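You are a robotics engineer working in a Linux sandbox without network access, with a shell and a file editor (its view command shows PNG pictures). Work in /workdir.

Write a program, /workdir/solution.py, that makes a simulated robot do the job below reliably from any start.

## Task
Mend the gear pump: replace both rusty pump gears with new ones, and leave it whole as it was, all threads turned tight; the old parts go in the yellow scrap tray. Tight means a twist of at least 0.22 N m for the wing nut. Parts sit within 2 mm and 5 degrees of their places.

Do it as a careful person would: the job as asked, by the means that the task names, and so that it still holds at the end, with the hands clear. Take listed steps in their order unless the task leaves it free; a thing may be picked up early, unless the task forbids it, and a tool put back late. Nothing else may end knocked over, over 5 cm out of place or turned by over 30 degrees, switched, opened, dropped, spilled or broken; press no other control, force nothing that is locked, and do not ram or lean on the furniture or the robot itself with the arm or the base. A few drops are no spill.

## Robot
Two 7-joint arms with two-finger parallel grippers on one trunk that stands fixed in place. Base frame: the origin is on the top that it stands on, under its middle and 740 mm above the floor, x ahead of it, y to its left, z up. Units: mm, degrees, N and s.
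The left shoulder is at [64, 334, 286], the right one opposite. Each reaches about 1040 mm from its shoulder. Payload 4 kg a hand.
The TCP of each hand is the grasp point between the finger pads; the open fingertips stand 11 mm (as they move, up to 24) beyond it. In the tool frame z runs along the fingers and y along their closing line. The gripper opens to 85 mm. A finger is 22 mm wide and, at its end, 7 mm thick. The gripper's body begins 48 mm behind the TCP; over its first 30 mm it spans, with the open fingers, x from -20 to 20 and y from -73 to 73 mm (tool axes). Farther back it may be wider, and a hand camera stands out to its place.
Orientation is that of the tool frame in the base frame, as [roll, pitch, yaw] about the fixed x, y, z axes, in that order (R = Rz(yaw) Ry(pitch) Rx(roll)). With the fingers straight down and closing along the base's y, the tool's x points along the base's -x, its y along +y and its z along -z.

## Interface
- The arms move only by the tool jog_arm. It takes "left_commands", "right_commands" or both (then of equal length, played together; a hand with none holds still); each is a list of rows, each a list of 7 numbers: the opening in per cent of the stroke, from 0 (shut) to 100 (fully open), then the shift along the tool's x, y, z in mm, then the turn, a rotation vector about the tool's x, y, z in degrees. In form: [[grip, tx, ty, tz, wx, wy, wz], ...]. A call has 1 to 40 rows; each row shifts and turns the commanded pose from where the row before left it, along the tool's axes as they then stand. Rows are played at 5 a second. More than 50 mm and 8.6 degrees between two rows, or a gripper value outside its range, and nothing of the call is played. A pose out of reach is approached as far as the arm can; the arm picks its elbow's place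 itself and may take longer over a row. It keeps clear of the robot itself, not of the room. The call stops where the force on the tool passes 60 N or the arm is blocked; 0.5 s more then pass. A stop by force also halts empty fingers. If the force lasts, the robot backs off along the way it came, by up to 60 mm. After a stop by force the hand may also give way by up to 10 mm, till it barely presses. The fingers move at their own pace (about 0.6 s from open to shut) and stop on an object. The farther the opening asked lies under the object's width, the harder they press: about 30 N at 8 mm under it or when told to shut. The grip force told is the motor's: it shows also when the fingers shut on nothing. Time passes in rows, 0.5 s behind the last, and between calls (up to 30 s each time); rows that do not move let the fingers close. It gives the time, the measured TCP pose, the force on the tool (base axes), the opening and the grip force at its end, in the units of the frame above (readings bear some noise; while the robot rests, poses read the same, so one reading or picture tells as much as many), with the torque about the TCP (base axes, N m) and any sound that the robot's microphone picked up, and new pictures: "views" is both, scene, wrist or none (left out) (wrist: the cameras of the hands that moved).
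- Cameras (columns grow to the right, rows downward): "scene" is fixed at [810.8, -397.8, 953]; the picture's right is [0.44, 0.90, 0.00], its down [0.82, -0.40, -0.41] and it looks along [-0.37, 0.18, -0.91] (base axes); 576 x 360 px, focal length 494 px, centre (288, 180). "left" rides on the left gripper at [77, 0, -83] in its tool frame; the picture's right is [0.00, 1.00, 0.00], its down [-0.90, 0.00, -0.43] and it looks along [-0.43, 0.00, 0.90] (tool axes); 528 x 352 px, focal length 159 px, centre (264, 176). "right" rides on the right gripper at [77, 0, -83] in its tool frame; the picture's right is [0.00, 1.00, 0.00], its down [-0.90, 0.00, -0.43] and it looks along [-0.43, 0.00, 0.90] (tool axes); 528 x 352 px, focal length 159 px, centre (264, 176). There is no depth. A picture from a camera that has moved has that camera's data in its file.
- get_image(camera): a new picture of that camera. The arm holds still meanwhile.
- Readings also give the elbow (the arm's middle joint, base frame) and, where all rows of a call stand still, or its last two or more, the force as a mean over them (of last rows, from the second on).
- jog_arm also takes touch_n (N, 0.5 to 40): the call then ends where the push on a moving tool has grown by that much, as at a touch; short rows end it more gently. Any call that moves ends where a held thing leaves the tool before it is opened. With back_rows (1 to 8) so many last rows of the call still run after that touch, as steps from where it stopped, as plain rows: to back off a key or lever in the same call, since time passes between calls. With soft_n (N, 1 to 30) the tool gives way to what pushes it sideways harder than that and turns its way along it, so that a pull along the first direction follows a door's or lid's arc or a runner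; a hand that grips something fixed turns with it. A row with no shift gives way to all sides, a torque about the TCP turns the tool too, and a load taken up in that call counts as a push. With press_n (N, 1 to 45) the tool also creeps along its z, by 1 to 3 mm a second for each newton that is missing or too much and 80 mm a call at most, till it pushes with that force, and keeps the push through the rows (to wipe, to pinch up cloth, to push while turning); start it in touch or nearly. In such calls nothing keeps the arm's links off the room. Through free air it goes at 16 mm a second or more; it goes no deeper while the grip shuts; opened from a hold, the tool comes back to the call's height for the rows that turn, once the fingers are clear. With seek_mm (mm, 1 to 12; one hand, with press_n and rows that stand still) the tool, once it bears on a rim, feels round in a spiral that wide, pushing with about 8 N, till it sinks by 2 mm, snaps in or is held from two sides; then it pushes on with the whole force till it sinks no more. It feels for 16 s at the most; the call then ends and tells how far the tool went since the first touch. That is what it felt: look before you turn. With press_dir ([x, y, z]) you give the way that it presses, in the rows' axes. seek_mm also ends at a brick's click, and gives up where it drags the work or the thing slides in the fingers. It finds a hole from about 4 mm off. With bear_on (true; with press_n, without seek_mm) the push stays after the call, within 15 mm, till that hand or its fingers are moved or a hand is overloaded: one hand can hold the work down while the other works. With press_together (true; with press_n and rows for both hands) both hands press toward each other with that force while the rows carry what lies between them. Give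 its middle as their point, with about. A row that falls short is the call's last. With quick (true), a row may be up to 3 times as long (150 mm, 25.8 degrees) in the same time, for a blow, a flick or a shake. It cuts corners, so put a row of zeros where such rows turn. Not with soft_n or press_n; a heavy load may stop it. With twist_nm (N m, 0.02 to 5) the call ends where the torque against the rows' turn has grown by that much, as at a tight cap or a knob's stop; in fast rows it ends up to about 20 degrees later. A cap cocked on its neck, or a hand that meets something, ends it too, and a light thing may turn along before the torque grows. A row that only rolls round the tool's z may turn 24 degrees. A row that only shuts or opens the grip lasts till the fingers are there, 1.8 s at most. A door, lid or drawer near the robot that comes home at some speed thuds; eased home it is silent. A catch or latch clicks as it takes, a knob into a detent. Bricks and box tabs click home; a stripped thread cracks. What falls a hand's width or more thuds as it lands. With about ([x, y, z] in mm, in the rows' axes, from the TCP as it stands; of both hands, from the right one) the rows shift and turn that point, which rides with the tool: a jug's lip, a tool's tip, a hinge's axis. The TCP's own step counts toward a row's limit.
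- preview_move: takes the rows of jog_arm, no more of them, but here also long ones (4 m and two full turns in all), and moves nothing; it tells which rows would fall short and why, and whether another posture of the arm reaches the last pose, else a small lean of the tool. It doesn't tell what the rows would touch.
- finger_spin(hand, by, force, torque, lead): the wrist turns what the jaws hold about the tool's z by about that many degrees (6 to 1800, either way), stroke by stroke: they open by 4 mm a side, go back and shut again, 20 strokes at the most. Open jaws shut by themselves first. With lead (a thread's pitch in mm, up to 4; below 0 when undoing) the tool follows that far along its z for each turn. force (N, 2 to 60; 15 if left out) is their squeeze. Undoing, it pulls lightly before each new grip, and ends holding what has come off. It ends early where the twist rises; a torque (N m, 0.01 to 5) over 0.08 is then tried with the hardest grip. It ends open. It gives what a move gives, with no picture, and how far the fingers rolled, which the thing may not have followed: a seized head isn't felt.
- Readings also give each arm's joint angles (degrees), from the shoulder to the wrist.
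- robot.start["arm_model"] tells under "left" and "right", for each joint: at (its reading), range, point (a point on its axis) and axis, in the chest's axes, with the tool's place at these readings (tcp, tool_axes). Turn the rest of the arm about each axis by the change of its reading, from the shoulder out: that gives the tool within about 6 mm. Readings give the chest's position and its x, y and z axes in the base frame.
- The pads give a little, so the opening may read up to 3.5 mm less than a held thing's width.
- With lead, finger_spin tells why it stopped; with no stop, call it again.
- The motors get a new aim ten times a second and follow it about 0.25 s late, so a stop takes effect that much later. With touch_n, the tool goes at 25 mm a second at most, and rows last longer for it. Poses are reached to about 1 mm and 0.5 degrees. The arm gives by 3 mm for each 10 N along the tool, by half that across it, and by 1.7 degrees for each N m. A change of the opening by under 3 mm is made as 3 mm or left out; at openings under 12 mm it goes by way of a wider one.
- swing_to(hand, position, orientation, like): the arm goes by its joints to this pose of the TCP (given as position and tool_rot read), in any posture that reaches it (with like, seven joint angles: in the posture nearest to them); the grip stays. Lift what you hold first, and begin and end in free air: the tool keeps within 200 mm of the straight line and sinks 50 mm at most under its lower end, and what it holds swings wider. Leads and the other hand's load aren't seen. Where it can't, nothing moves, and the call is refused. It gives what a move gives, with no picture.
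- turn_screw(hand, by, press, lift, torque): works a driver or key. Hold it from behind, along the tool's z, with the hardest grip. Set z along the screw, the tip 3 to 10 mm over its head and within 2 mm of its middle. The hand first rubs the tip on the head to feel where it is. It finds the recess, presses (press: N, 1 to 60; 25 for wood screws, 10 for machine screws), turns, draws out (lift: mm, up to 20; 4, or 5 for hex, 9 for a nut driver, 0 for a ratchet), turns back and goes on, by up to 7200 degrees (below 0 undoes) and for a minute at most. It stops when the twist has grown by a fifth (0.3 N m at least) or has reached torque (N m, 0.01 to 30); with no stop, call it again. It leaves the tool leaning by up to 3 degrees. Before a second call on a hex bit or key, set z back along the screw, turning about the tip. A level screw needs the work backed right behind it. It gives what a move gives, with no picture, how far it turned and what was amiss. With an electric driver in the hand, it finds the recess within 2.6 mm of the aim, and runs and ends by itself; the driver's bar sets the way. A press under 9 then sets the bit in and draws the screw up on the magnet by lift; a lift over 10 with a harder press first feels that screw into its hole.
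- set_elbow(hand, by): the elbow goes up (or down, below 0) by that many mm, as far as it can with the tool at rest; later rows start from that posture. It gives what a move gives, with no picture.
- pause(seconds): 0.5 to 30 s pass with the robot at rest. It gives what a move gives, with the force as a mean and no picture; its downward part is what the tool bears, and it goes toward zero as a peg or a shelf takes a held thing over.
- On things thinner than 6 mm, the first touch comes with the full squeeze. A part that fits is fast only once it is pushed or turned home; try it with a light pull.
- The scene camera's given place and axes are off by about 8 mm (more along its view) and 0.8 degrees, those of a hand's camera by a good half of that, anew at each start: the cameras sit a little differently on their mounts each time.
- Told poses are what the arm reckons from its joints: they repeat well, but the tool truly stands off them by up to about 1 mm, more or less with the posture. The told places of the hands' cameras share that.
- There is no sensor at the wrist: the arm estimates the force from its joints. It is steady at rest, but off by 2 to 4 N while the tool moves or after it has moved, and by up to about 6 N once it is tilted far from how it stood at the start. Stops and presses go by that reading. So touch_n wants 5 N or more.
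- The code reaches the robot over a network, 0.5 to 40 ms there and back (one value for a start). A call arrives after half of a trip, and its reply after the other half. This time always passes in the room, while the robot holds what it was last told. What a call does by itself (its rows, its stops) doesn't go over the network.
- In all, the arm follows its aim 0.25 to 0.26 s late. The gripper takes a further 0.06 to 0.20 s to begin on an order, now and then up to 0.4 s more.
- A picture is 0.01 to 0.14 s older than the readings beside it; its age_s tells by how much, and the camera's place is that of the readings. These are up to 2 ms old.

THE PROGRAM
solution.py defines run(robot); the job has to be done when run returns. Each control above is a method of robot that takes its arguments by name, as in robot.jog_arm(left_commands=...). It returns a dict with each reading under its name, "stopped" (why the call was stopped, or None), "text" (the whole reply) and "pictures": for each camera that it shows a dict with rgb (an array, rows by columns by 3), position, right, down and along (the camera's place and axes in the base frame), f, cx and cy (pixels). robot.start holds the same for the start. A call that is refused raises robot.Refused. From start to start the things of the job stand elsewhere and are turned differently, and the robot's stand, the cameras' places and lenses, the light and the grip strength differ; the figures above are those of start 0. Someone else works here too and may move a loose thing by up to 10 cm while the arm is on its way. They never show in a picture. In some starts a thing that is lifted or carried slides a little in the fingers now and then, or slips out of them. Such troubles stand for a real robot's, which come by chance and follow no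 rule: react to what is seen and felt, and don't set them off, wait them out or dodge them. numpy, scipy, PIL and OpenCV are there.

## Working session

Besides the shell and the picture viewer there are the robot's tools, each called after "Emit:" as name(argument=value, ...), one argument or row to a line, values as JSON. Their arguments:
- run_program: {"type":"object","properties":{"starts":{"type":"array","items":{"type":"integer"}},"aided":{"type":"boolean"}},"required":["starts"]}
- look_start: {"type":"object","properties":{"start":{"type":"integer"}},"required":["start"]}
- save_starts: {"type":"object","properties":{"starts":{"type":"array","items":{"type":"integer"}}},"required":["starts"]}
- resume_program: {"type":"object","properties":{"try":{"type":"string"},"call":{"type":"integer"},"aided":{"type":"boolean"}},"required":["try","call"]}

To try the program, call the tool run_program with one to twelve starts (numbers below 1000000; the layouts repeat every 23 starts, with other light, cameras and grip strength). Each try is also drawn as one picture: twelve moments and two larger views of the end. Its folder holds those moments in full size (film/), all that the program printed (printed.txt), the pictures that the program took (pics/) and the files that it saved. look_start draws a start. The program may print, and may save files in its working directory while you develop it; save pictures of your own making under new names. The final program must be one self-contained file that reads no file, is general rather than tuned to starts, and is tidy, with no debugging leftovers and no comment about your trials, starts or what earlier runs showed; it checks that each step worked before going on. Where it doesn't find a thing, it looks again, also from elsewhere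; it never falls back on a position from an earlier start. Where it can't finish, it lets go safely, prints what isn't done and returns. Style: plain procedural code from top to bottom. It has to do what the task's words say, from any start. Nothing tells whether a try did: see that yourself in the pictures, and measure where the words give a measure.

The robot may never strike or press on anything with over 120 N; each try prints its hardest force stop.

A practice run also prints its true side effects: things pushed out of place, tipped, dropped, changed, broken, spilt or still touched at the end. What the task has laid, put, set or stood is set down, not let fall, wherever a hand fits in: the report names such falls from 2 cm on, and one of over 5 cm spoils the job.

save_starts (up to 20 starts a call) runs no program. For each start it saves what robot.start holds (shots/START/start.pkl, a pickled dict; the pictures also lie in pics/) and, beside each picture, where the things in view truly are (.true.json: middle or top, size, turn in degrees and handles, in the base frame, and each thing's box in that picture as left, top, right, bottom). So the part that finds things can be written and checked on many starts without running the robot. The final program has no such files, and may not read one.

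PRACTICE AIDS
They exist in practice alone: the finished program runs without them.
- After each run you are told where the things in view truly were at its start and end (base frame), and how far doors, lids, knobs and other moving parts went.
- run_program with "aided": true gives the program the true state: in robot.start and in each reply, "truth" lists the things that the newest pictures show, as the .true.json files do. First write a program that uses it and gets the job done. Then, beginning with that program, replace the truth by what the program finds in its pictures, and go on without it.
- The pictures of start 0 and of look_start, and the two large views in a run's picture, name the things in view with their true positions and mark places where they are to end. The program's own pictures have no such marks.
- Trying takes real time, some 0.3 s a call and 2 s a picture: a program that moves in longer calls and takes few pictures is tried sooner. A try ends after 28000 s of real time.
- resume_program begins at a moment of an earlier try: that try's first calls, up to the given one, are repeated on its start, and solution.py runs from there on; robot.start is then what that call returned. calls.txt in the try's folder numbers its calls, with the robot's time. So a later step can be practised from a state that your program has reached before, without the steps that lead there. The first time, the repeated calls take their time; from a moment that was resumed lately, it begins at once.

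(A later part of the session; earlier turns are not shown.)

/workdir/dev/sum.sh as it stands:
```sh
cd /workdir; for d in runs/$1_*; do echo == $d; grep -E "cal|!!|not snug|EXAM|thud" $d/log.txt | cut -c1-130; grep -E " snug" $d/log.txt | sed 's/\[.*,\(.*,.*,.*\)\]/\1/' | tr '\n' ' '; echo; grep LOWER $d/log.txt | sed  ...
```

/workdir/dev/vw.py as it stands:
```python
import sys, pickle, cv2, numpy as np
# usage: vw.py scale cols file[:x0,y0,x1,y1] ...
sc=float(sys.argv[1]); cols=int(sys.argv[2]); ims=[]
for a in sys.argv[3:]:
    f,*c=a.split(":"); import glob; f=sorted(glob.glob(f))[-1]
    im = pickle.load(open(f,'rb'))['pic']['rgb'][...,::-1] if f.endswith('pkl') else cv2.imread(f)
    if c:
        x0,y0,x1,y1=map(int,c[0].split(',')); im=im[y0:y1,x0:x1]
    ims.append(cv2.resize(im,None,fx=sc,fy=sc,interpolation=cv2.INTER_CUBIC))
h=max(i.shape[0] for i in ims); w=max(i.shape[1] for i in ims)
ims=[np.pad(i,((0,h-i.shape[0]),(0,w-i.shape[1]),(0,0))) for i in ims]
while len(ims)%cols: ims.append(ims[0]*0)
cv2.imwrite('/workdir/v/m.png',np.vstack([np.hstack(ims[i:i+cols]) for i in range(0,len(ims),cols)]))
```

Emit:
run_program(
  starts=[1028,1029,1030,1031,1032,1033,1034,1013],
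)

```text
start 1028: the program ran to its end; ended at 1003 s after 682 calls; force stops 0; side effects: none; picture: runs/026_start1028/film.png
truly, at the start (base frame, mm): new pump gear middle [597.0, -296.0, 37.0], turned -61.0 degrees; new pump gear middle [737.0, -259.0, 37.0], turned -78.0 degrees; bronze wear plate middle [475.0, -183.0, 64.0], turned 0.0 degrees; red pump cover middle [475.0, -183.0, 79.0], turned 0.0 degrees; wing nut middle [432.0, -183.0, 97.0], turned 0.0 degrees; wing nut middle [518.0, -183.0, 97.0], turned 0.0 degrees; scrap top [690.0, -140.0, 16.0], turned 0.0 degrees; gear pump leaflet middle [465.0, 113.0, 133.0], turned 12.0 degrees; red pump body middle [475.0, -183.0, 56.0], turned 0.0 degrees; gear pump job board middle [475.0, -195.0, 11.0], turned 0.0 degrees; yellow scrap tray middle [690.0, -140.0, 26.0], turned 0.0 degrees
truly, at the end (base frame, mm): new pump gear middle [460.0, -184.0, 56.0], turned -59.0 degrees; new pump gear middle [490.0, -183.0, 56.0], turned -104.0 degrees; bronze wear plate middle [475.0, -184.0, 64.0], turned 0.0 degrees; red pump cover middle [475.0, -183.0, 79.0], turned 1.0 degrees; wing nut middle [432.0, -184.0, 97.0], turned -39.0 degrees; wing nut middle [518.0, -183.0, 97.0], turned -29.0 degrees; rusty pump gear middle [645.0, -151.0, 41.0], turned 0.0 degrees; rusty pump gear middle [664.0, -109.0, 41.0], turned 15.0 degrees; scrap top [690.0, -140.0, 16.0], turned 0.0 degrees; red pump body middle [475.0, -183.0, 56.0], turned 0.0 degrees; gear pump job board middle [475.0, -195.0, 11.0], turned 0.0 degrees; yellow scrap tray middle [690.0, -140.0, 26.0], turned 0.0 degrees; gear pump leaflet middle [465.0, 113.0, 133.0], turned 12.0 degrees
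wing nut: the wing nut has moved
wing nut: the fingers met something at the wing nut
The pump is mended.
t 1003.1

start 1029: the program ran to its end; ended at 1207 s after 840 calls; force stops 0; side effects: none; picture: runs/026_start1029/film.png
truly, at the start (base frame, mm): new pump gear middle [468.0, -285.0, 37.0], turned -2.0 degrees; new pump gear middle [752.0, -232.0, 37.0], turned 9.0 degrees; bronze wear plate middle [475.0, -183.0, 64.0], turned 0.0 degrees; red pump cover middle [475.0, -183.0, 79.0], turned 0.0 degrees; wing nut middle [432.0, -183.0, 97.0], turned 0.0 degrees; wing nut middle [518.0, -183.0, 97.0], turned 0.0 degrees; scrap top [690.0, -140.0, 16.0], turned 0.0 degrees; gear pump leaflet middle [440.0, 88.0, 133.0], turned -4.0 degrees; red pump body middle [475.0, -183.0, 56.0], turned 0.0 degrees; gear pump job board middle [475.0, -195.0, 11.0], turned 0.0 degrees; yellow scrap tray middle [690.0, -140.0, 26.0], turned 0.0 degrees
truly, at the end (base frame, mm): new pump gear middle [460.0, -184.0, 56.0], turned 1.0 degrees; bronze wear plate middle [475.0, -184.0, 64.0], turned 1.0 degrees; red pump cover middle [475.0, -184.0, 79.0], turned 1.0 degrees; wing nut middle [432.0, -184.0, 97.0], turned 132.0 degrees; wing nut middle [518.0, -184.0, 97.0], turned -35.0 degrees; rusty pump gear middle [647.0, -148.0, 41.0], turned 0.0 degrees; rusty pump gear middle [692.0, -170.0, 41.0], turned 15.0 degrees; scrap top [690.0, -140.0, 16.0], turned 0.0 degrees; red pump body middle [475.0, -184.0, 56.0], turned 0.0 degrees; gear pump job board middle [475.0, -195.0, 11.0], turned 0.0 degrees; gear pump leaflet middle [440.0, 88.0, 133.0], turned -4.0 degrees; yellow scrap tray middle [690.0, -140.0, 26.0], turned 0.0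 degrees
wing nut: stopped in row 5 (right hand): the held thing left the tool; the commanded pose is now the measured one
new gear: the new gear has moved
wear plate: stopped in row 5 (right hand): the held thing left the tool; the commanded pose is now the measured one
The pump is mended.
t 1207.1

start 1030: the program ran to its end; ended at 999 s after 679 calls; force stops 0; side effects: none; picture: runs/026_start1030/film.png
truly, at the start (base frame, mm): new pump gear middle [583.0, -240.0, 37.0], turned 166.0 degrees; new pump gear middle [751.0, -268.0, 37.0], turned -101.0 degrees; bronze wear plate middle [475.0, -183.0, 64.0], turned 0.0 degrees; red pump cover middle [475.0, -183.0, 79.0], turned 0.0 degrees; wing nut middle [432.0, -183.0, 97.0], turned 0.0 degrees; wing nut middle [518.0, -183.0, 97.0], turned 0.0 degrees; scrap top [690.0, -140.0, 16.0], turned 0.0 degrees; gear pump leaflet middle [563.0, 92.0, 133.0], turned 3.0 degrees; red pump body middle [475.0, -183.0, 56.0], turned 0.0 degrees; gear pump job board middle [475.0, -195.0, 11.0], turned 0.0 degrees
truly, at the end (base frame, mm): new pump gear middle [460.0, -184.0, 56.0], turned 180.0 degrees; bronze wear plate middle [475.0, -183.0, 64.0], turned 0.0 degrees; red pump cover middle [476.0, -184.0, 79.0], turned 0.0 degrees; wing nut middle [432.0, -184.0, 97.0], turned -35.0 degrees; wing nut middle [518.0, -184.0, 97.0], turned -32.0 degrees; rusty pump gear middle [647.0, -156.0, 41.0], turned 1.0 degrees; rusty pump gear middle [655.0, -108.0, 41.0], turned 15.0 degrees; scrap top [690.0, -140.0, 16.0], turned 0.0 degrees; red pump body middle [475.0, -184.0, 56.0], turned 0.0 degrees; gear pump job board middle [475.0, -195.0, 11.0], turned 0.0 degrees; yellow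 scrap tray middle [690.0, -140.0, 26.0], turned 0.0 degrees; gear pump leaflet middle [563.0, 92.0, 133.0], turned 3.0 degrees
new gear: the new gear has moved
The pump is mended.
t 999.4

start 1031: the program ran to its end; ended at 939 s after 645 calls; force stops 0; side effects: none; picture: runs/026_start1031/film.png
truly, at the start (base frame, mm): new pump gear middle [551.0, -341.0, 37.0], turned -6.0 degrees; new pump gear middle [730.0, -328.0, 37.0], turned 158.0 degrees; bronze wear plate middle [475.0, -183.0, 64.0], turned 0.0 degrees; red pump cover middle [475.0, -183.0, 79.0], turned 0.0 degrees; wing nut middle [432.0, -183.0, 97.0], turned 0.0 degrees; wing nut middle [518.0, -183.0, 97.0], turned 0.0 degrees; scrap top [690.0, -140.0, 16.0], turned 0.0 degrees; gear pump leaflet middle [444.0, 84.0, 133.0], turned -1.0 degrees; red pump body middle [475.0, -183.0, 56.0], turned 0.0 degrees; yellow scrap tray middle [690.0, -140.0, 26.0], turned 0.0 degrees; gear pump job board middle [475.0, -195.0, 11.0], turned 0.0 degrees
truly, at the end (base frame, mm): new pump gear middle [460.0, -183.0, 56.0], turned 0.0 degrees; new pump gear middle [490.0, -183.0, 56.0], turned 135.0 degrees; bronze wear plate middle [474.0, -183.0, 64.0], turned 0.0 degrees; red pump cover middle [475.0, -183.0, 79.0], turned 0.0 degrees; wing nut middle [432.0, -184.0, 97.0], turned -36.0 degrees; wing nut middle [518.0, -184.0, 97.0], turned -26.0 degrees; rusty pump gear middle [646.0, -156.0, 41.0], turned 0.0 degrees; rusty pump gear middle [648.0, -109.0, 41.0], turned 14.0 degrees; scrap top [690.0, -140.0, 16.0], turned 0.0 degrees; red pump body middle [475.0, -184.0, 56.0], turned 0.0 degrees; gear pump job board middle [475.0, -195.0, 11.0], turned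 0.0 degrees; gear pump leaflet middle [444.0, 84.0, 133.0], turned -1.0 degrees; yellow scrap tray middle [690.0, -140.0, 26.0], turned 0.0 degrees
The pump is mended.
t 938.9

start 1032: the program ran to its end; ended at 933 s after 644 calls; force stops 0; side effects: none; picture: runs/026_start1032/film.png
truly, at the start (base frame, mm): new pump gear middle [449.0, -271.0, 37.0], turned -163.0 degrees; new pump gear middle [521.0, -326.0, 37.0], turned -100.0 degrees; bronze wear plate middle [475.0, -183.0, 64.0], turned 0.0 degrees; red pump cover middle [475.0, -183.0, 79.0], turned 0.0 degrees; wing nut middle [432.0, -183.0, 97.0], turned 0.0 degrees; wing nut middle [518.0, -183.0, 97.0], turned 0.0 degrees; scrap top [690.0, -140.0, 16.0], turned 0.0 degrees; gear pump leaflet middle [397.0, 119.0, 133.0], turned -14.0 degrees; red pump body middle [475.0, -183.0, 56.0], turned 0.0 degrees; yellow scrap tray middle [690.0, -140.0, 26.0], turned 0.0 degrees; gear pump job board middle [475.0, -195.0, 11.0], turned 0.0 degrees
truly, at the end (base frame, mm): new pump gear middle [460.0, -184.0, 56.0], turned -149.0 degrees; new pump gear middle [490.0, -184.0, 56.0], turned -75.0 degrees; bronze wear plate middle [476.0, -184.0, 64.0], turned 0.0 degrees; red pump cover middle [476.0, -184.0, 79.0], turned 0.0 degrees; wing nut middle [432.0, -184.0, 97.0], turned -41.0 degrees; wing nut middle [518.0, -184.0, 97.0], turned -38.0 degrees; rusty pump gear middle [645.0, -146.0, 41.0], turned 0.0 degrees; rusty pump gear middle [692.0, -169.0, 41.0], turned 15.0 degrees; scrap top [690.0, -140.0, 16.0], turned 0.0 degrees; red pump body middle [475.0, -184.0, 56.0], turned 0.0 degrees; gear pump job board middle [475.0, -195.0, 11.0], turned 0.0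 degrees; yellow scrap tray middle [690.0, -140.0, 26.0], turned 0.0 degrees; gear pump leaflet middle [397.0, 119.0, 133.0], turned -14.0 degrees
The pump is mended.
t 932.6

start 1033: the program ran to its end; ended at 931 s after 643 calls; force stops 0; side effects: none; picture: runs/026_start1033/film.png
truly, at the start (base frame, mm): new pump gear middle [443.0, -266.0, 37.0], turned -176.0 degrees; new pump gear middle [509.0, -297.0, 37.0], turned 100.0 degrees; bronze wear plate middle [475.0, -183.0, 64.0], turned 0.0 degrees; red pump cover middle [475.0, -183.0, 79.0], turned 0.0 degrees; wing nut middle [432.0, -183.0, 97.0], turned 0.0 degrees; wing nut middle [518.0, -183.0, 97.0], turned 0.0 degrees; scrap top [690.0, -140.0, 16.0], turned 0.0 degrees; gear pump leaflet middle [439.0, 105.0, 133.0], turned 3.0 degrees; red pump body middle [475.0, -183.0, 56.0], turned 0.0 degrees; gear pump job board middle [475.0, -195.0, 11.0], turned 0.0 degrees
truly, at the end (base frame, mm): new pump gear middle [491.0, -183.0, 56.0], turned 166.0 degrees; new pump gear middle [461.0, -183.0, 56.0], turned 90.0 degrees; bronze wear plate middle [476.0, -183.0, 64.0], turned 0.0 degrees; red pump cover middle [476.0, -183.0, 79.0], turned 0.0 degrees; wing nut middle [432.0, -183.0, 97.0], turned -30.0 degrees; wing nut middle [518.0, -183.0, 97.0], turned -26.0 degrees; rusty pump gear middle [647.0, -151.0, 41.0], turned 0.0 degrees; rusty pump gear middle [692.0, -169.0, 41.0], turned 15.0 degrees; scrap top [690.0, -140.0, 16.0], turned 0.0 degrees; red pump body middle [475.0, -183.0, 56.0], turned 0.0 degrees; gear pump job board middle [475.0, -195.0, 11.0], turned 0.0 degrees; yellow scrap tray middle [690.0, -140.0, 26.0], turned 0.0 degrees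; gear pump leaflet middle [439.0, 105.0, 133.0], turned 3.0 degrees
The pump is mended.
t 931.2

start 1034: the program ran to its end; ended at 469 s after 317 calls; force stops 0; side effects: none; picture: runs/026_start1034/film.png
truly, at the start (base frame, mm): new pump gear middle [695.0, -261.0, 37.0], turned 119.0 degrees; new pump gear middle [688.0, -340.0, 37.0], turned 130.0 degrees; bronze wear plate middle [525.0, -183.0, 64.0], turned 0.0 degrees; red pump cover middle [525.0, -183.0, 79.0], turned 0.0 degrees; wing nut middle [482.0, -183.0, 97.0], turned 0.0 degrees; wing nut middle [568.0, -183.0, 97.0], turned 0.0 degrees; scrap top [740.0, -140.0, 16.0], turned 0.0 degrees; gear pump leaflet middle [633.0, 120.0, 133.0], turned 8.0 degrees; red pump body middle [525.0, -183.0, 56.0], turned 0.0 degrees; gear pump job board middle [525.0, -195.0, 11.0], turned 0.0 degrees
truly, at the end (base frame, mm): new pump gear middle [695.0, -261.0, 37.0], turned 119.0 degrees; new pump gear middle [688.0, -340.0, 37.0], turned 130.0 degrees; bronze wear plate middle [490.0, -267.0, 16.0], turned 1.0 degrees; red pump cover middle [360.0, -120.0, 33.0], turned 0.0 degrees; wing nut middle [526.0, -79.0, 23.0], turned -13.0 degrees; wing nut middle [591.0, -79.0, 23.0], turned 1.0 degrees; rusty pump gear middle [510.0, -184.0, 56.0], turned 1.0 degrees; rusty pump gear middle [540.0, -184.0, 56.0], turned 16.0 degrees; scrap top [740.0, -140.0, 16.0], turned 0.0 degrees; red pump body middle [525.0, -184.0, 56.0], turned 0.0 degrees; gear pump job board middle [525.0, -195.0, 11.0], turned 0.0 degrees; yellow scrap tray middle [740.0, -140.0, 26.0], turned 0.0 degrees; gear pump leaflet middle [633.0, 120.0, 133.0], turned 8.0 degrees
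wear plate: stopped in row 4 (right hand): the held thing left the tool; the commanded pose is now the measured one
wear plate: the fingers met something at the wear plate
wear plate: the fingers met something at the wear plate
wear plate: the fingers met something at the wear plate
wear plate: the fingers met something at the wear plate
wear plate: the hand met something over the wear plate
wear plate: the hand met something over the wear plate
The pump is not mended, as the wear plate could not be handled. In their seats: ['rusty gear', 'rusty gear']
t 469.3

start 1013: the program ran to its end; ended at 1020 s after 705 calls; force stops 0; side effects: none; picture: runs/026_start1013/film.png
truly, at the start (base frame, mm): new pump gear middle [346.0, -179.0, 37.0], turned 22.0 degrees; new pump gear middle [510.0, -329.0, 37.0], turned 0.0 degrees; bronze wear plate middle [475.0, -183.0, 64.0], turned 0.0 degrees; red pump cover middle [475.0, -183.0, 79.0], turned 0.0 degrees; wing nut middle [432.0, -183.0, 97.0], turned 0.0 degrees; wing nut middle [518.0, -183.0, 97.0], turned 0.0 degrees; scrap top [690.0, -140.0, 16.0], turned 0.0 degrees; gear pump leaflet middle [458.0, 123.0, 133.0], turned -12.0 degrees; red pump body middle [475.0, -183.0, 56.0], turned 0.0 degrees; gear pump job board middle [475.0, -195.0, 11.0], turned 0.0 degrees
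truly, at the end (base frame, mm): new pump gear middle [490.0, -183.0, 56.0], turned 45.0 degrees; new pump gear middle [460.0, -183.0, 56.0], turned 1.0 degrees; bronze wear plate middle [475.0, -183.0, 64.0], turned 0.0 degrees; red pump cover middle [475.0, -183.0, 79.0], turned 0.0 degrees; wing nut middle [432.0, -183.0, 97.0], turned -36.0 degrees; wing nut middle [518.0, -183.0, 97.0], turned -28.0 degrees; rusty pump gear middle [645.0, -149.0, 41.0], turned 1.0 degrees; rusty pump gear middle [671.0, -109.0, 41.0], turned 15.0 degrees; scrap top [690.0, -140.0, 16.0], turned 0.0 degrees; red pump body middle [475.0, -183.0, 56.0], turned 0.0 degrees; gear pump job board middle [475.0, -195.0, 11.0], turned 0.0 degrees; yellow scrap tray middle [690.0, -140.0, 26.0], turned 0.0 degrees; gear pump leaflet middle [458.0, 123.0, 133.0], turned -12.0 degrees
cover: stopped in row 6 (right hand): the held thing left the tool; the commanded pose is now the measured one
The pump is mended.
t 1020.1
```

```bash
cd /workdir; sh dev/sum.sh 026; sed -n '/take_off wear/,$p' runs/026_start1034/log.txt | cut -c1-200 | head -30
```

```text
== runs/026_start1013
  36.1 cal [-2.95, -1.94, -0.82, 0.25, 0.26, -0.13] [474.61, -182.75, 12.0, -0.05] 0.53
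 599.6 !! recover cover [ 308.7 -119.8   60.1 -180.6    0.2   -0.2] 39.7
 837.4 snug  0.37, 0.65, 0.56 -65.9 0 1012.2 snug  0.57, 0.42, 0.64 -56.7 0 
G:0.0 N:-0.8 N:-0.3 C:-0.2 P:0.1 R:-0.3 R:-0.2 G:-0.21 G:-0.35 P:0.1 C:-1.71 C:0.3 N:0.5 N:0.2 
== runs/026_start1028
  36.2 cal [-7.71, 5.37, 7.76, 0.43, -0.19, 0.14] [475.23, -182.85, 12.0, 0.07] 0.52
 770.8 !! recover wing nut [ 409.2  -77.6   48.  -196.9   -0.2    0. ] 32.0
 786.8 !! recover wing nut [ 337.5  -86.7   29.4 -199.2    0.2    0.2] 32.0
 757.3 snug  0.71, 0.57, 0.8 -68.4 0  995.1 snug  0.53, 0.5, 0.64 -58.5 0 
N:-0.2 N:-0.5 C:-0.2 P:-0.4 R:-0.1 R:-0.4 G:-0.22 G:0.0 P:0.3 C:0.5 N:0.2 N:-0.1 N:0.0 
== runs/026_start1029
  35.9 cal [0.32, 3.35, -8.13, -0.49, -0.01, -0.55] [475.11, -183.15, 12.0, 0.16] 0.59
 180.5 !! recover wing nut [ 475.3  -79.2   85.2 -180.    -0.1    0.1] 0.0
 191.6 s023 EXAMINE (352-33j) 118 [358.4 -31.6   0.  -40.8] -0.29 None
 199.7 s027 EXAMINE (494-103j) 118 [ 497.4 -102.9   12.  -188. ] 0.24 None
 244.8 s034 EXAMINE (664-311j) 118 [ 663.4 -309.4   12.   -88.2] 0.23 None
 535.5 !! recover new gear [ 751.3 -231.9   74.1 -170.5    1.9    0.1] 28.7
 548.5 s068 EXAMINE (793-286j) 119 [ 789.4 -281.8   12.   -51.1] 0.10 None
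 601.0 s077 EXAMINE (354-352j) 90 [ 332.1 -334.8    0.   -90.4] -0.22 None
 612.7 s081 EXAMINE (490-278j) 90 [ 487.3 -272.2   12.   -91.5] 0.20 None
 702.8 !! recover wear plate [ 403.9 -193.   117.9 -179.5   -0.3    0.3] 3.6
 811.1 s113 EXAMINE (665-313j) 118 [ 663.5 -309.1   12.   -87.6] 0.20 None
1016.6 snug  0.58, 0.48, 0.51 -77.5 0 1199.5 snug  0.49, 0.46, 0.89 -64.4 0 
N:0.2 N:-1.3 C:-0.0 P:3.4 R:-0.0 R:-0.1 G:-0.3 G:-0.0 P:-0.34 P:0.89 C:0.1 N:0.3 N:5.8 N:5.8 N:0.3 
== runs/026_start1030
  36.3 cal [4.93, -1.84, 3.49, -0.39, -0.44, -0.06] [475.67, -183.58, 12.0, -0.26] 0.58
 495.6 !! recover new gear [ 750.8 -269.2   75.2 -191.8    0.     0.1] 28.7
 510.4 s052 EXAMINE (713-314j) 90 [ 711.2 -316.3   12.  -129.8] 0.07 None
 812.8 snug  0.55, 0.65, 0.39 -63.6 0  991.7 snug  0.53, 0.57, 0.51 -61.6 0 
N:-0.6 N:-0.7 C:-0.1 P:-0.3 R:-0.2 R:0.2 G:-0.61 G:-0.1 P:0.6 C:1.0 N:0.4 N:0.5 
== runs/026_start1031
  27.3 cal [-1.51, 2.71, -11.71, -0.18, -0.13, 0.01] [474.75, -183.64, 12.0, 0.19] 0.46
 754.1 snug  0.41, 0.63, 0.59 -66.2 0  931.0 snug  0.42, 0.55, 0.63 -56.2 0 
N:-0.2 N:0.6 C:-0.1 P:-0.3 R:0.4 R:0.4 G:-0.85 G:-0.7 P:0.4 C:0.6 N:0.3 N:0.1 
== runs/026_start1032
  36.3 cal [-3.27, -6.22, -4.29, 0.37, 0.09, 0.0] [473.72, -183.02, 12.0, 0.04] 0.51
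 730.3 snug  0.32, 0.64, 0.81 -70.4 0  925.3 snug  0.6, 0.64, 0.67 -67.4 0 
N:0.1 N:-0.1 C:0.2 P:-0.0 R:-0.0 R:-0.5 G:-0.0 G:-0.3 P:0.1 C:0.4 N:0.6 N:0.3 
== runs/026_start1033
  35.7 cal [3.18, 3.0, -4.69, 0.01, -0.2, 0.12] [474.36, -182.73, 12.0, 0.16] 0.6
 745.3 snug  0.39, 0.72, 0.71 -59.0 0  923.4 snug  0.51, 0.61, 0.57 -55.1 0 
N:0.3 N:-0.1 C:0.1 P:2.1 R:0.2 R:0.3 G:-0.38 G:-0.1 P:0.3 C:0.6 N:-0.0 N:0.3 
== runs/026_start1034
  35.8 cal [-2.61, 3.99, -2.74, -0.22, 0.02, -0.16] [525.61, -182.77, 12.0, -0.09] 0.54
 378.5 !! recover wear plate [ 438.1 -194.3  118.6 -180.     0.1    0. ] 0.0
 394.1 !! recover wear plate [ 464.2 -265.4   31.8 -179.1   -0.1   -0.7] 65.3
 408.8 !! recover wear plate [ 491.7 -265.7   31.7 -179.4   -0.1   -0.8] 65.3
 424.6 !! recover wear plate [ 464.  -265.5   26.2 -179.1    0.    -0.2] 85.2
 439.3 !! recover wear plate [ 491.3 -266.2   29.  -179.     0.3   -0.5] 75.1
 452.2 !! recover wear plate [ 517.9 -266.5   45.  -179.2    0.1   -0.1] 65.3

N:0.5 N:-0.1 C:-0.2 
 364.2 == take_off wear plate
 365.8 s025 find_pump body S [ 526.6 -183.3   12.     0.2] 0.60  
 377.1   jog carry-move [438.1, -194.3, 134.6] [-0.2, 0.9, -0.1] 0.06 0.0 ['stopped in row 4 (right hand): the held thing left the tool; the commanded pose is now the measured one']
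 378.5 !! recover wear plate [ 438.1 -194.3  118.6 -180.     0.1    0. ] 0.0
 382.2 s027 scan plate  [ 491.2 -267.2   11.1    1.2] 0.69  1.9s
 385.3 s028 scan plate  [ 491.5 -266.8   13.2    0.8] 0.79  
 386.3 s029 sight plate  [ 491.3 -266.4   12.     0.8] 0.78  
 391.9 s030 pick plate  [ 490.9 -266.3   13.1    0.8] 0.73  
 394.1 !! recover wear plate [ 464.2 -265.4   31.8 -179.1   -0.1   -0.7] 65.3
 397.5 s031 scan plate  [ 490.9 -266.8   13.     1. ] 0.80  1.6s
 400.1 s032 scan plate  [ 491.  -266.4   12.9  180.9] 0.79  
 401.1 s033 sight plate  [ 491.1 -266.4   12.   180.8] 0.79  
 406.5 s034 pick plate  [ 490.9 -266.4   12.7  180.8] 0.71  
 408.8 !! recover wear plate [ 491.7 -265.7   31.7 -179.4   -0.1   -0.8] 65.3
 412.2 s035 scan plate  [ 491.5 -266.5   13.6  181. ] 0.79  1.6s
 414.9 s036 scan plate  [ 490.8 -266.5   12.7    0.8] 0.79  
 415.8 s037 sight plate  [ 491.2 -266.5   12.     0.8] 0.78  
 421.5 s038 pick plate  [ 490.8 -266.4   13.     0.8] 0.74  
 424.6 !! recover wear plate [ 464.  -265.5   26.2 -179.1    0.    -0.2] 85.2
 428.2 s039 scan plate  [ 491.5 -266.4   13.     1.1] 0.80  1.7s
 430.9 s040 scan plate  [ 491.2 -266.4   13.2    1. ] 0.79  
 431.8 s041 sight plate  [ 491.2 -266.5   12.     1. ] 0.79  
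 437.2 s042 pick plate  [ 490.7 -266.3   13.3    1. ] 0.71  
 439.3 !! recover wear plate [ 491.3 -266.2   29.  -179.     0.3   -0.5] 75.1
 442.9 s043 scan plate  [ 491.5 -266.4   13.     1.1] 0.79  1.7s
 445.6 s044 scan plate  [ 491.1 -266.3   13.   180.9] 0.79  
 446.6 s045 sight plate  [ 491.1 -266.3   12.   180.8] 0.79  
 452.2 !! recover wear plate [ 517.9 -266.5   45.  -179.2    0.1   -0.1] 65.3
 455.5 s046 scan plate  [ 491.3 -266.5   13.2    0.9] 0.80  1.7s
 458.2 s047 scan plate  [ 491.1 -266.5   13.2  180.9] 0.78  
```

View /workdir/runs/026_start1034/film.png

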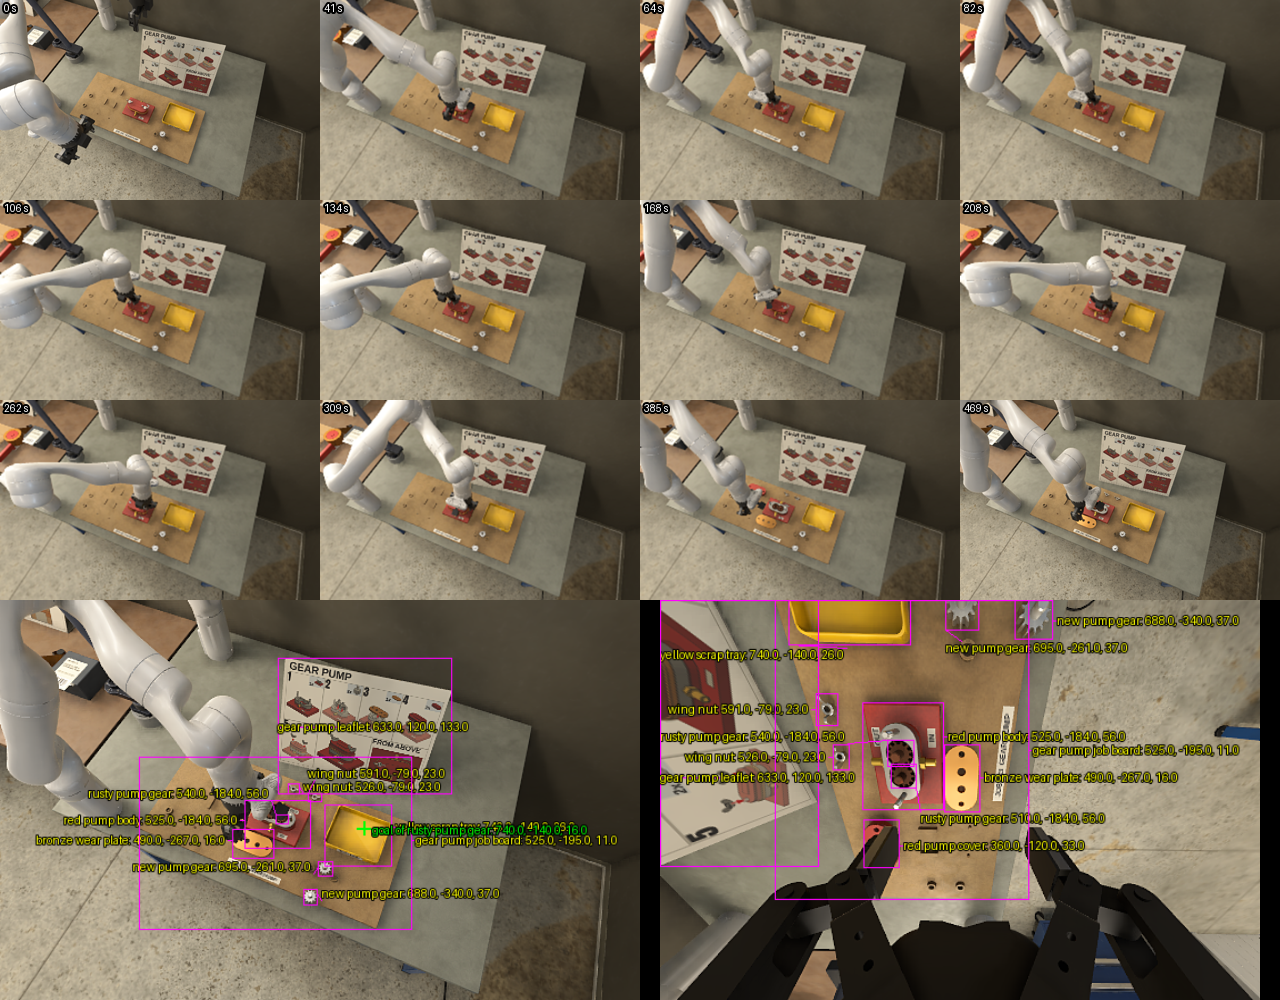

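```bash
cd /workdir && awk '$1>170 && $1<250' runs/026_start1029/log.txt | cut -c1-200; echo; awk '$1>535 && $1<760' runs/026_start1029/log.txt | grep -vE "body|check_hold" | cut -c1-170;  awk '$1>800 && $1<860' runs/026_start1029/log.txt | cut -c1-170; awk '$2>205 && $2<236' runs/026_start1029/calls.txt | tr '\n' ';'
```

```text
 172.0 pull 0.0 -8.3 0.6
 174.9 pull 3.4 -0.4 -1.1
 174.9 free at 2166.0
 178.6   jog set_down-move [475.3, -79.2, 101.2] [1.0, -1.1, 1.4] 0.21 0.0 ['stopped in row 5 (right hand): the held thing left the tool; the commanded pose is now the measured one']
 180.5 !! recover wing nut [ 475.3  -79.2   85.2 -180.    -0.1    0.1] 0.0
 184.8 s018 scan wing  [ 520.5 -218.4   28.    20. ] 0.41  
 186.5 s019 scan wing  [ 506.1 -221.1   28.     9.1] 0.24  
 191.6 s023 EXAMINE (352-33j) 118 [358.4 -31.6   0.  -40.8] -0.29 None
 199.7 s027 EXAMINE (494-103j) 118 [ 497.4 -102.9   12.  -188. ] 0.24 None
 206.9 s028 pick wing 118 [ 495.8 -106.8    8.1 -188. ] 0.20  
 228.8 LOWER wing nut off [-0.4  0.   0. ] then [ 0.  -0.3] short 0.2 hold [  0.2  -8.3 -90.3   0. ] F [ 0.6 -0.9  2.1]
 239.4 s030 scan wing  [ 661.  -316.4   12.    59.3] 0.27  
 244.8 s034 EXAMINE (664-311j) 118 [ 663.4 -309.4   12.   -88.2] 0.23 None
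 244.8 == take_off wing nut
 246.9 s035 find_pump body S [ 475.  -183.7   12.     0.5] 0.72  
 246.9 s035 come_to_nut wing  [ 517.9 -183.4   86.     0.3] 0.64  

 535.5 s062 pick gear  [ 747.2 -227.8   11.9    9.3] 0.05  
 535.5 !! recover new gear [ 751.3 -231.9   74.1 -170.5    1.9    0.1] 28.7
 542.5 s064 scan gear  [ 679.9 -304.9   12.   -11.5] 0.14  
 548.5 s068 EXAMINE (793-286j) 119 [ 789.4 -281.8   12.   -51.1] 0.10 None
 558.7 s069 pick gear 119 [ 790.9 -282.6   13.   -51.1] 0.35  
 591.1 s071 sight gear  [ 472.3 -288.3   12.     1.5] 0.09  
 592.3 s072 scan gear  [ 471.8 -207.    60.    15.5] 0.20  
 593.6 s073 scan gear  [ 481.3 -177.4   60.    10.2] 0.13  
 601.0 s077 EXAMINE (354-352j) 90 [ 332.1 -334.8    0.   -90.4] -0.22 None
 612.7 s081 EXAMINE (490-278j) 90 [ 487.3 -272.2   12.   -91.5] 0.20 None
 621.5 s082 pick gear 90 [ 487.  -271.7   12.1  -91.5] 0.25  
 652.1 s084 sight gear  [ 478.7 -290.5   12.    -0.3] 0.14  
 653.1 s085 scan gear  [ 476.1 -293.7   12.    14.8] 0.71  
 654.3 s086 scan gear  [ 476.  -293.6   12.    15. ] 0.69  
 655.5 s087 sight gear  [ 476.  -293.6   12.    14.8] 0.68  
 659.7 s088 pick gear  [ 476.6 -293.6   13.6   14.8] 0.64  
 669.4 hold 0.34 0.8
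 678.6 LOWER new gear off [ 0.4 -0.2  0.1] then [-0.2 -0.1] short -0.0 hold [ -0.1 -41.1  -0.1   0. ] F [ 0.4 -2.5  2.1]
 683.6 s090 fit gear  [ 489.7 -183.3   31.    15.2] 0.80  
 683.6 == put_in wear plate
 686.3 s092 sight plate  [ 309.6 -204.5   22.     0.5] 0.78  
 691.8 s093 pick plate  [ 308.9 -204.9   22.2    0.5] 0.72  
 701.5   jog carry-move [404.0, -192.9, 133.9] [1.8, -0.5, 1.1] 0.12 3.6 ['stopped in row 5 (right hand): the held thing left the tool; the commanded pose is now the meas
 702.8 !! recover wear plate [ 403.9 -193.   117.9 -179.5   -0.3    0.3] 3.6
 707.2 s095 scan plate  [ 365.  -197.3   18.   170.8] 0.79  1.8s
 710.0 s096 scan plate  [ 367.7 -197.    24.8  171.3] 0.74  
 711.3 s097 sight plate  [ 367.3 -196.5   21.8  171.8] 0.69  
 716.4 s098 pick plate  [ 364.6 -197.2   26.   171.8] 0.49  
 733.0 LOWER wear plate off [-0.3 -0.4 -0.3] then [0.  0.1] short -0.34 hold [ 0.2 -4.1  0.   0. ] F [ 1.3 -1.7 -2.8]
 738.5 s099 sight plate  [ 310.  -204.7   22.     0.2] 0.78  
 743.6 s100 pick plate  [ 309.6 -205.    22.3    0.2] 0.72  
 753.8 hold -2.61 0.58
 800.7 s108 find_pump body S [ 475.1 -183.7   12.     0.4] 0.72  
 803.5 s109 scan wing  [ 660.8 -314.2   12.    41.1] 0.28  
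 811.1 s113 EXAMINE (665-313j) 118 [ 663.5 -309.1   12.   -87.6] 0.20 None
 818.5 s114 pick wing 118 [ 663.5 -311.9    9.2  -87.6] 0.38  
 851.1 s116 sight wing  [ 473.4 -287.7   12.    10.9] 0.71  
 856.0 s117 pick wing  [ 471.8 -287.9   10.9   10.9] 0.67  
140 206.9 s jog_arm;141 206.9 s get_image;142 207.9 s jog_arm;143 208.8 s jog_arm;144 209.7 s jog_arm;145 210.6 s jog_arm;146 211.7 s jog_arm;147 213.6 s jog_arm;148 215.1 s jog_arm;149 218.6 s jog_arm;150 218.6 s get_image;151 221.6 s jog_arm;152 225.3 s jog_arm;153 228.8 s jog_arm;154 230.5 s jog_arm;155 232.2 s jog_arm;156 233.9 s jog_arm;
```

```bash
cd /workdir && ls runs/026_start1029 | sed -n '/s027/,/s035/p' | tr '\n' ' '; python dev/vw.py 1.6 3 "runs/026_start1029/s027*:130,20,400,260" "runs/026_start1029/s028*:130,20,400,260" "runs/026_start1029/s029*:130,20,400,260" "runs/026_start1029/s030*:130,20,400,260" "runs/026_start1029/s034*:130,20,400,260" "runs/026_start1029/s115*:130,20,400,260"
```

```text
s027_examine-peer.pkl s028_take_off-pick.pkl s029_tip_up-bare_spot.pkl s030_search-peer.pkl s031_examine-peer.pkl s032_examine-peer.pkl s033_examine-peer.pkl s034_examine-peer.pkl s035_find_pump-peer.pkl 
```

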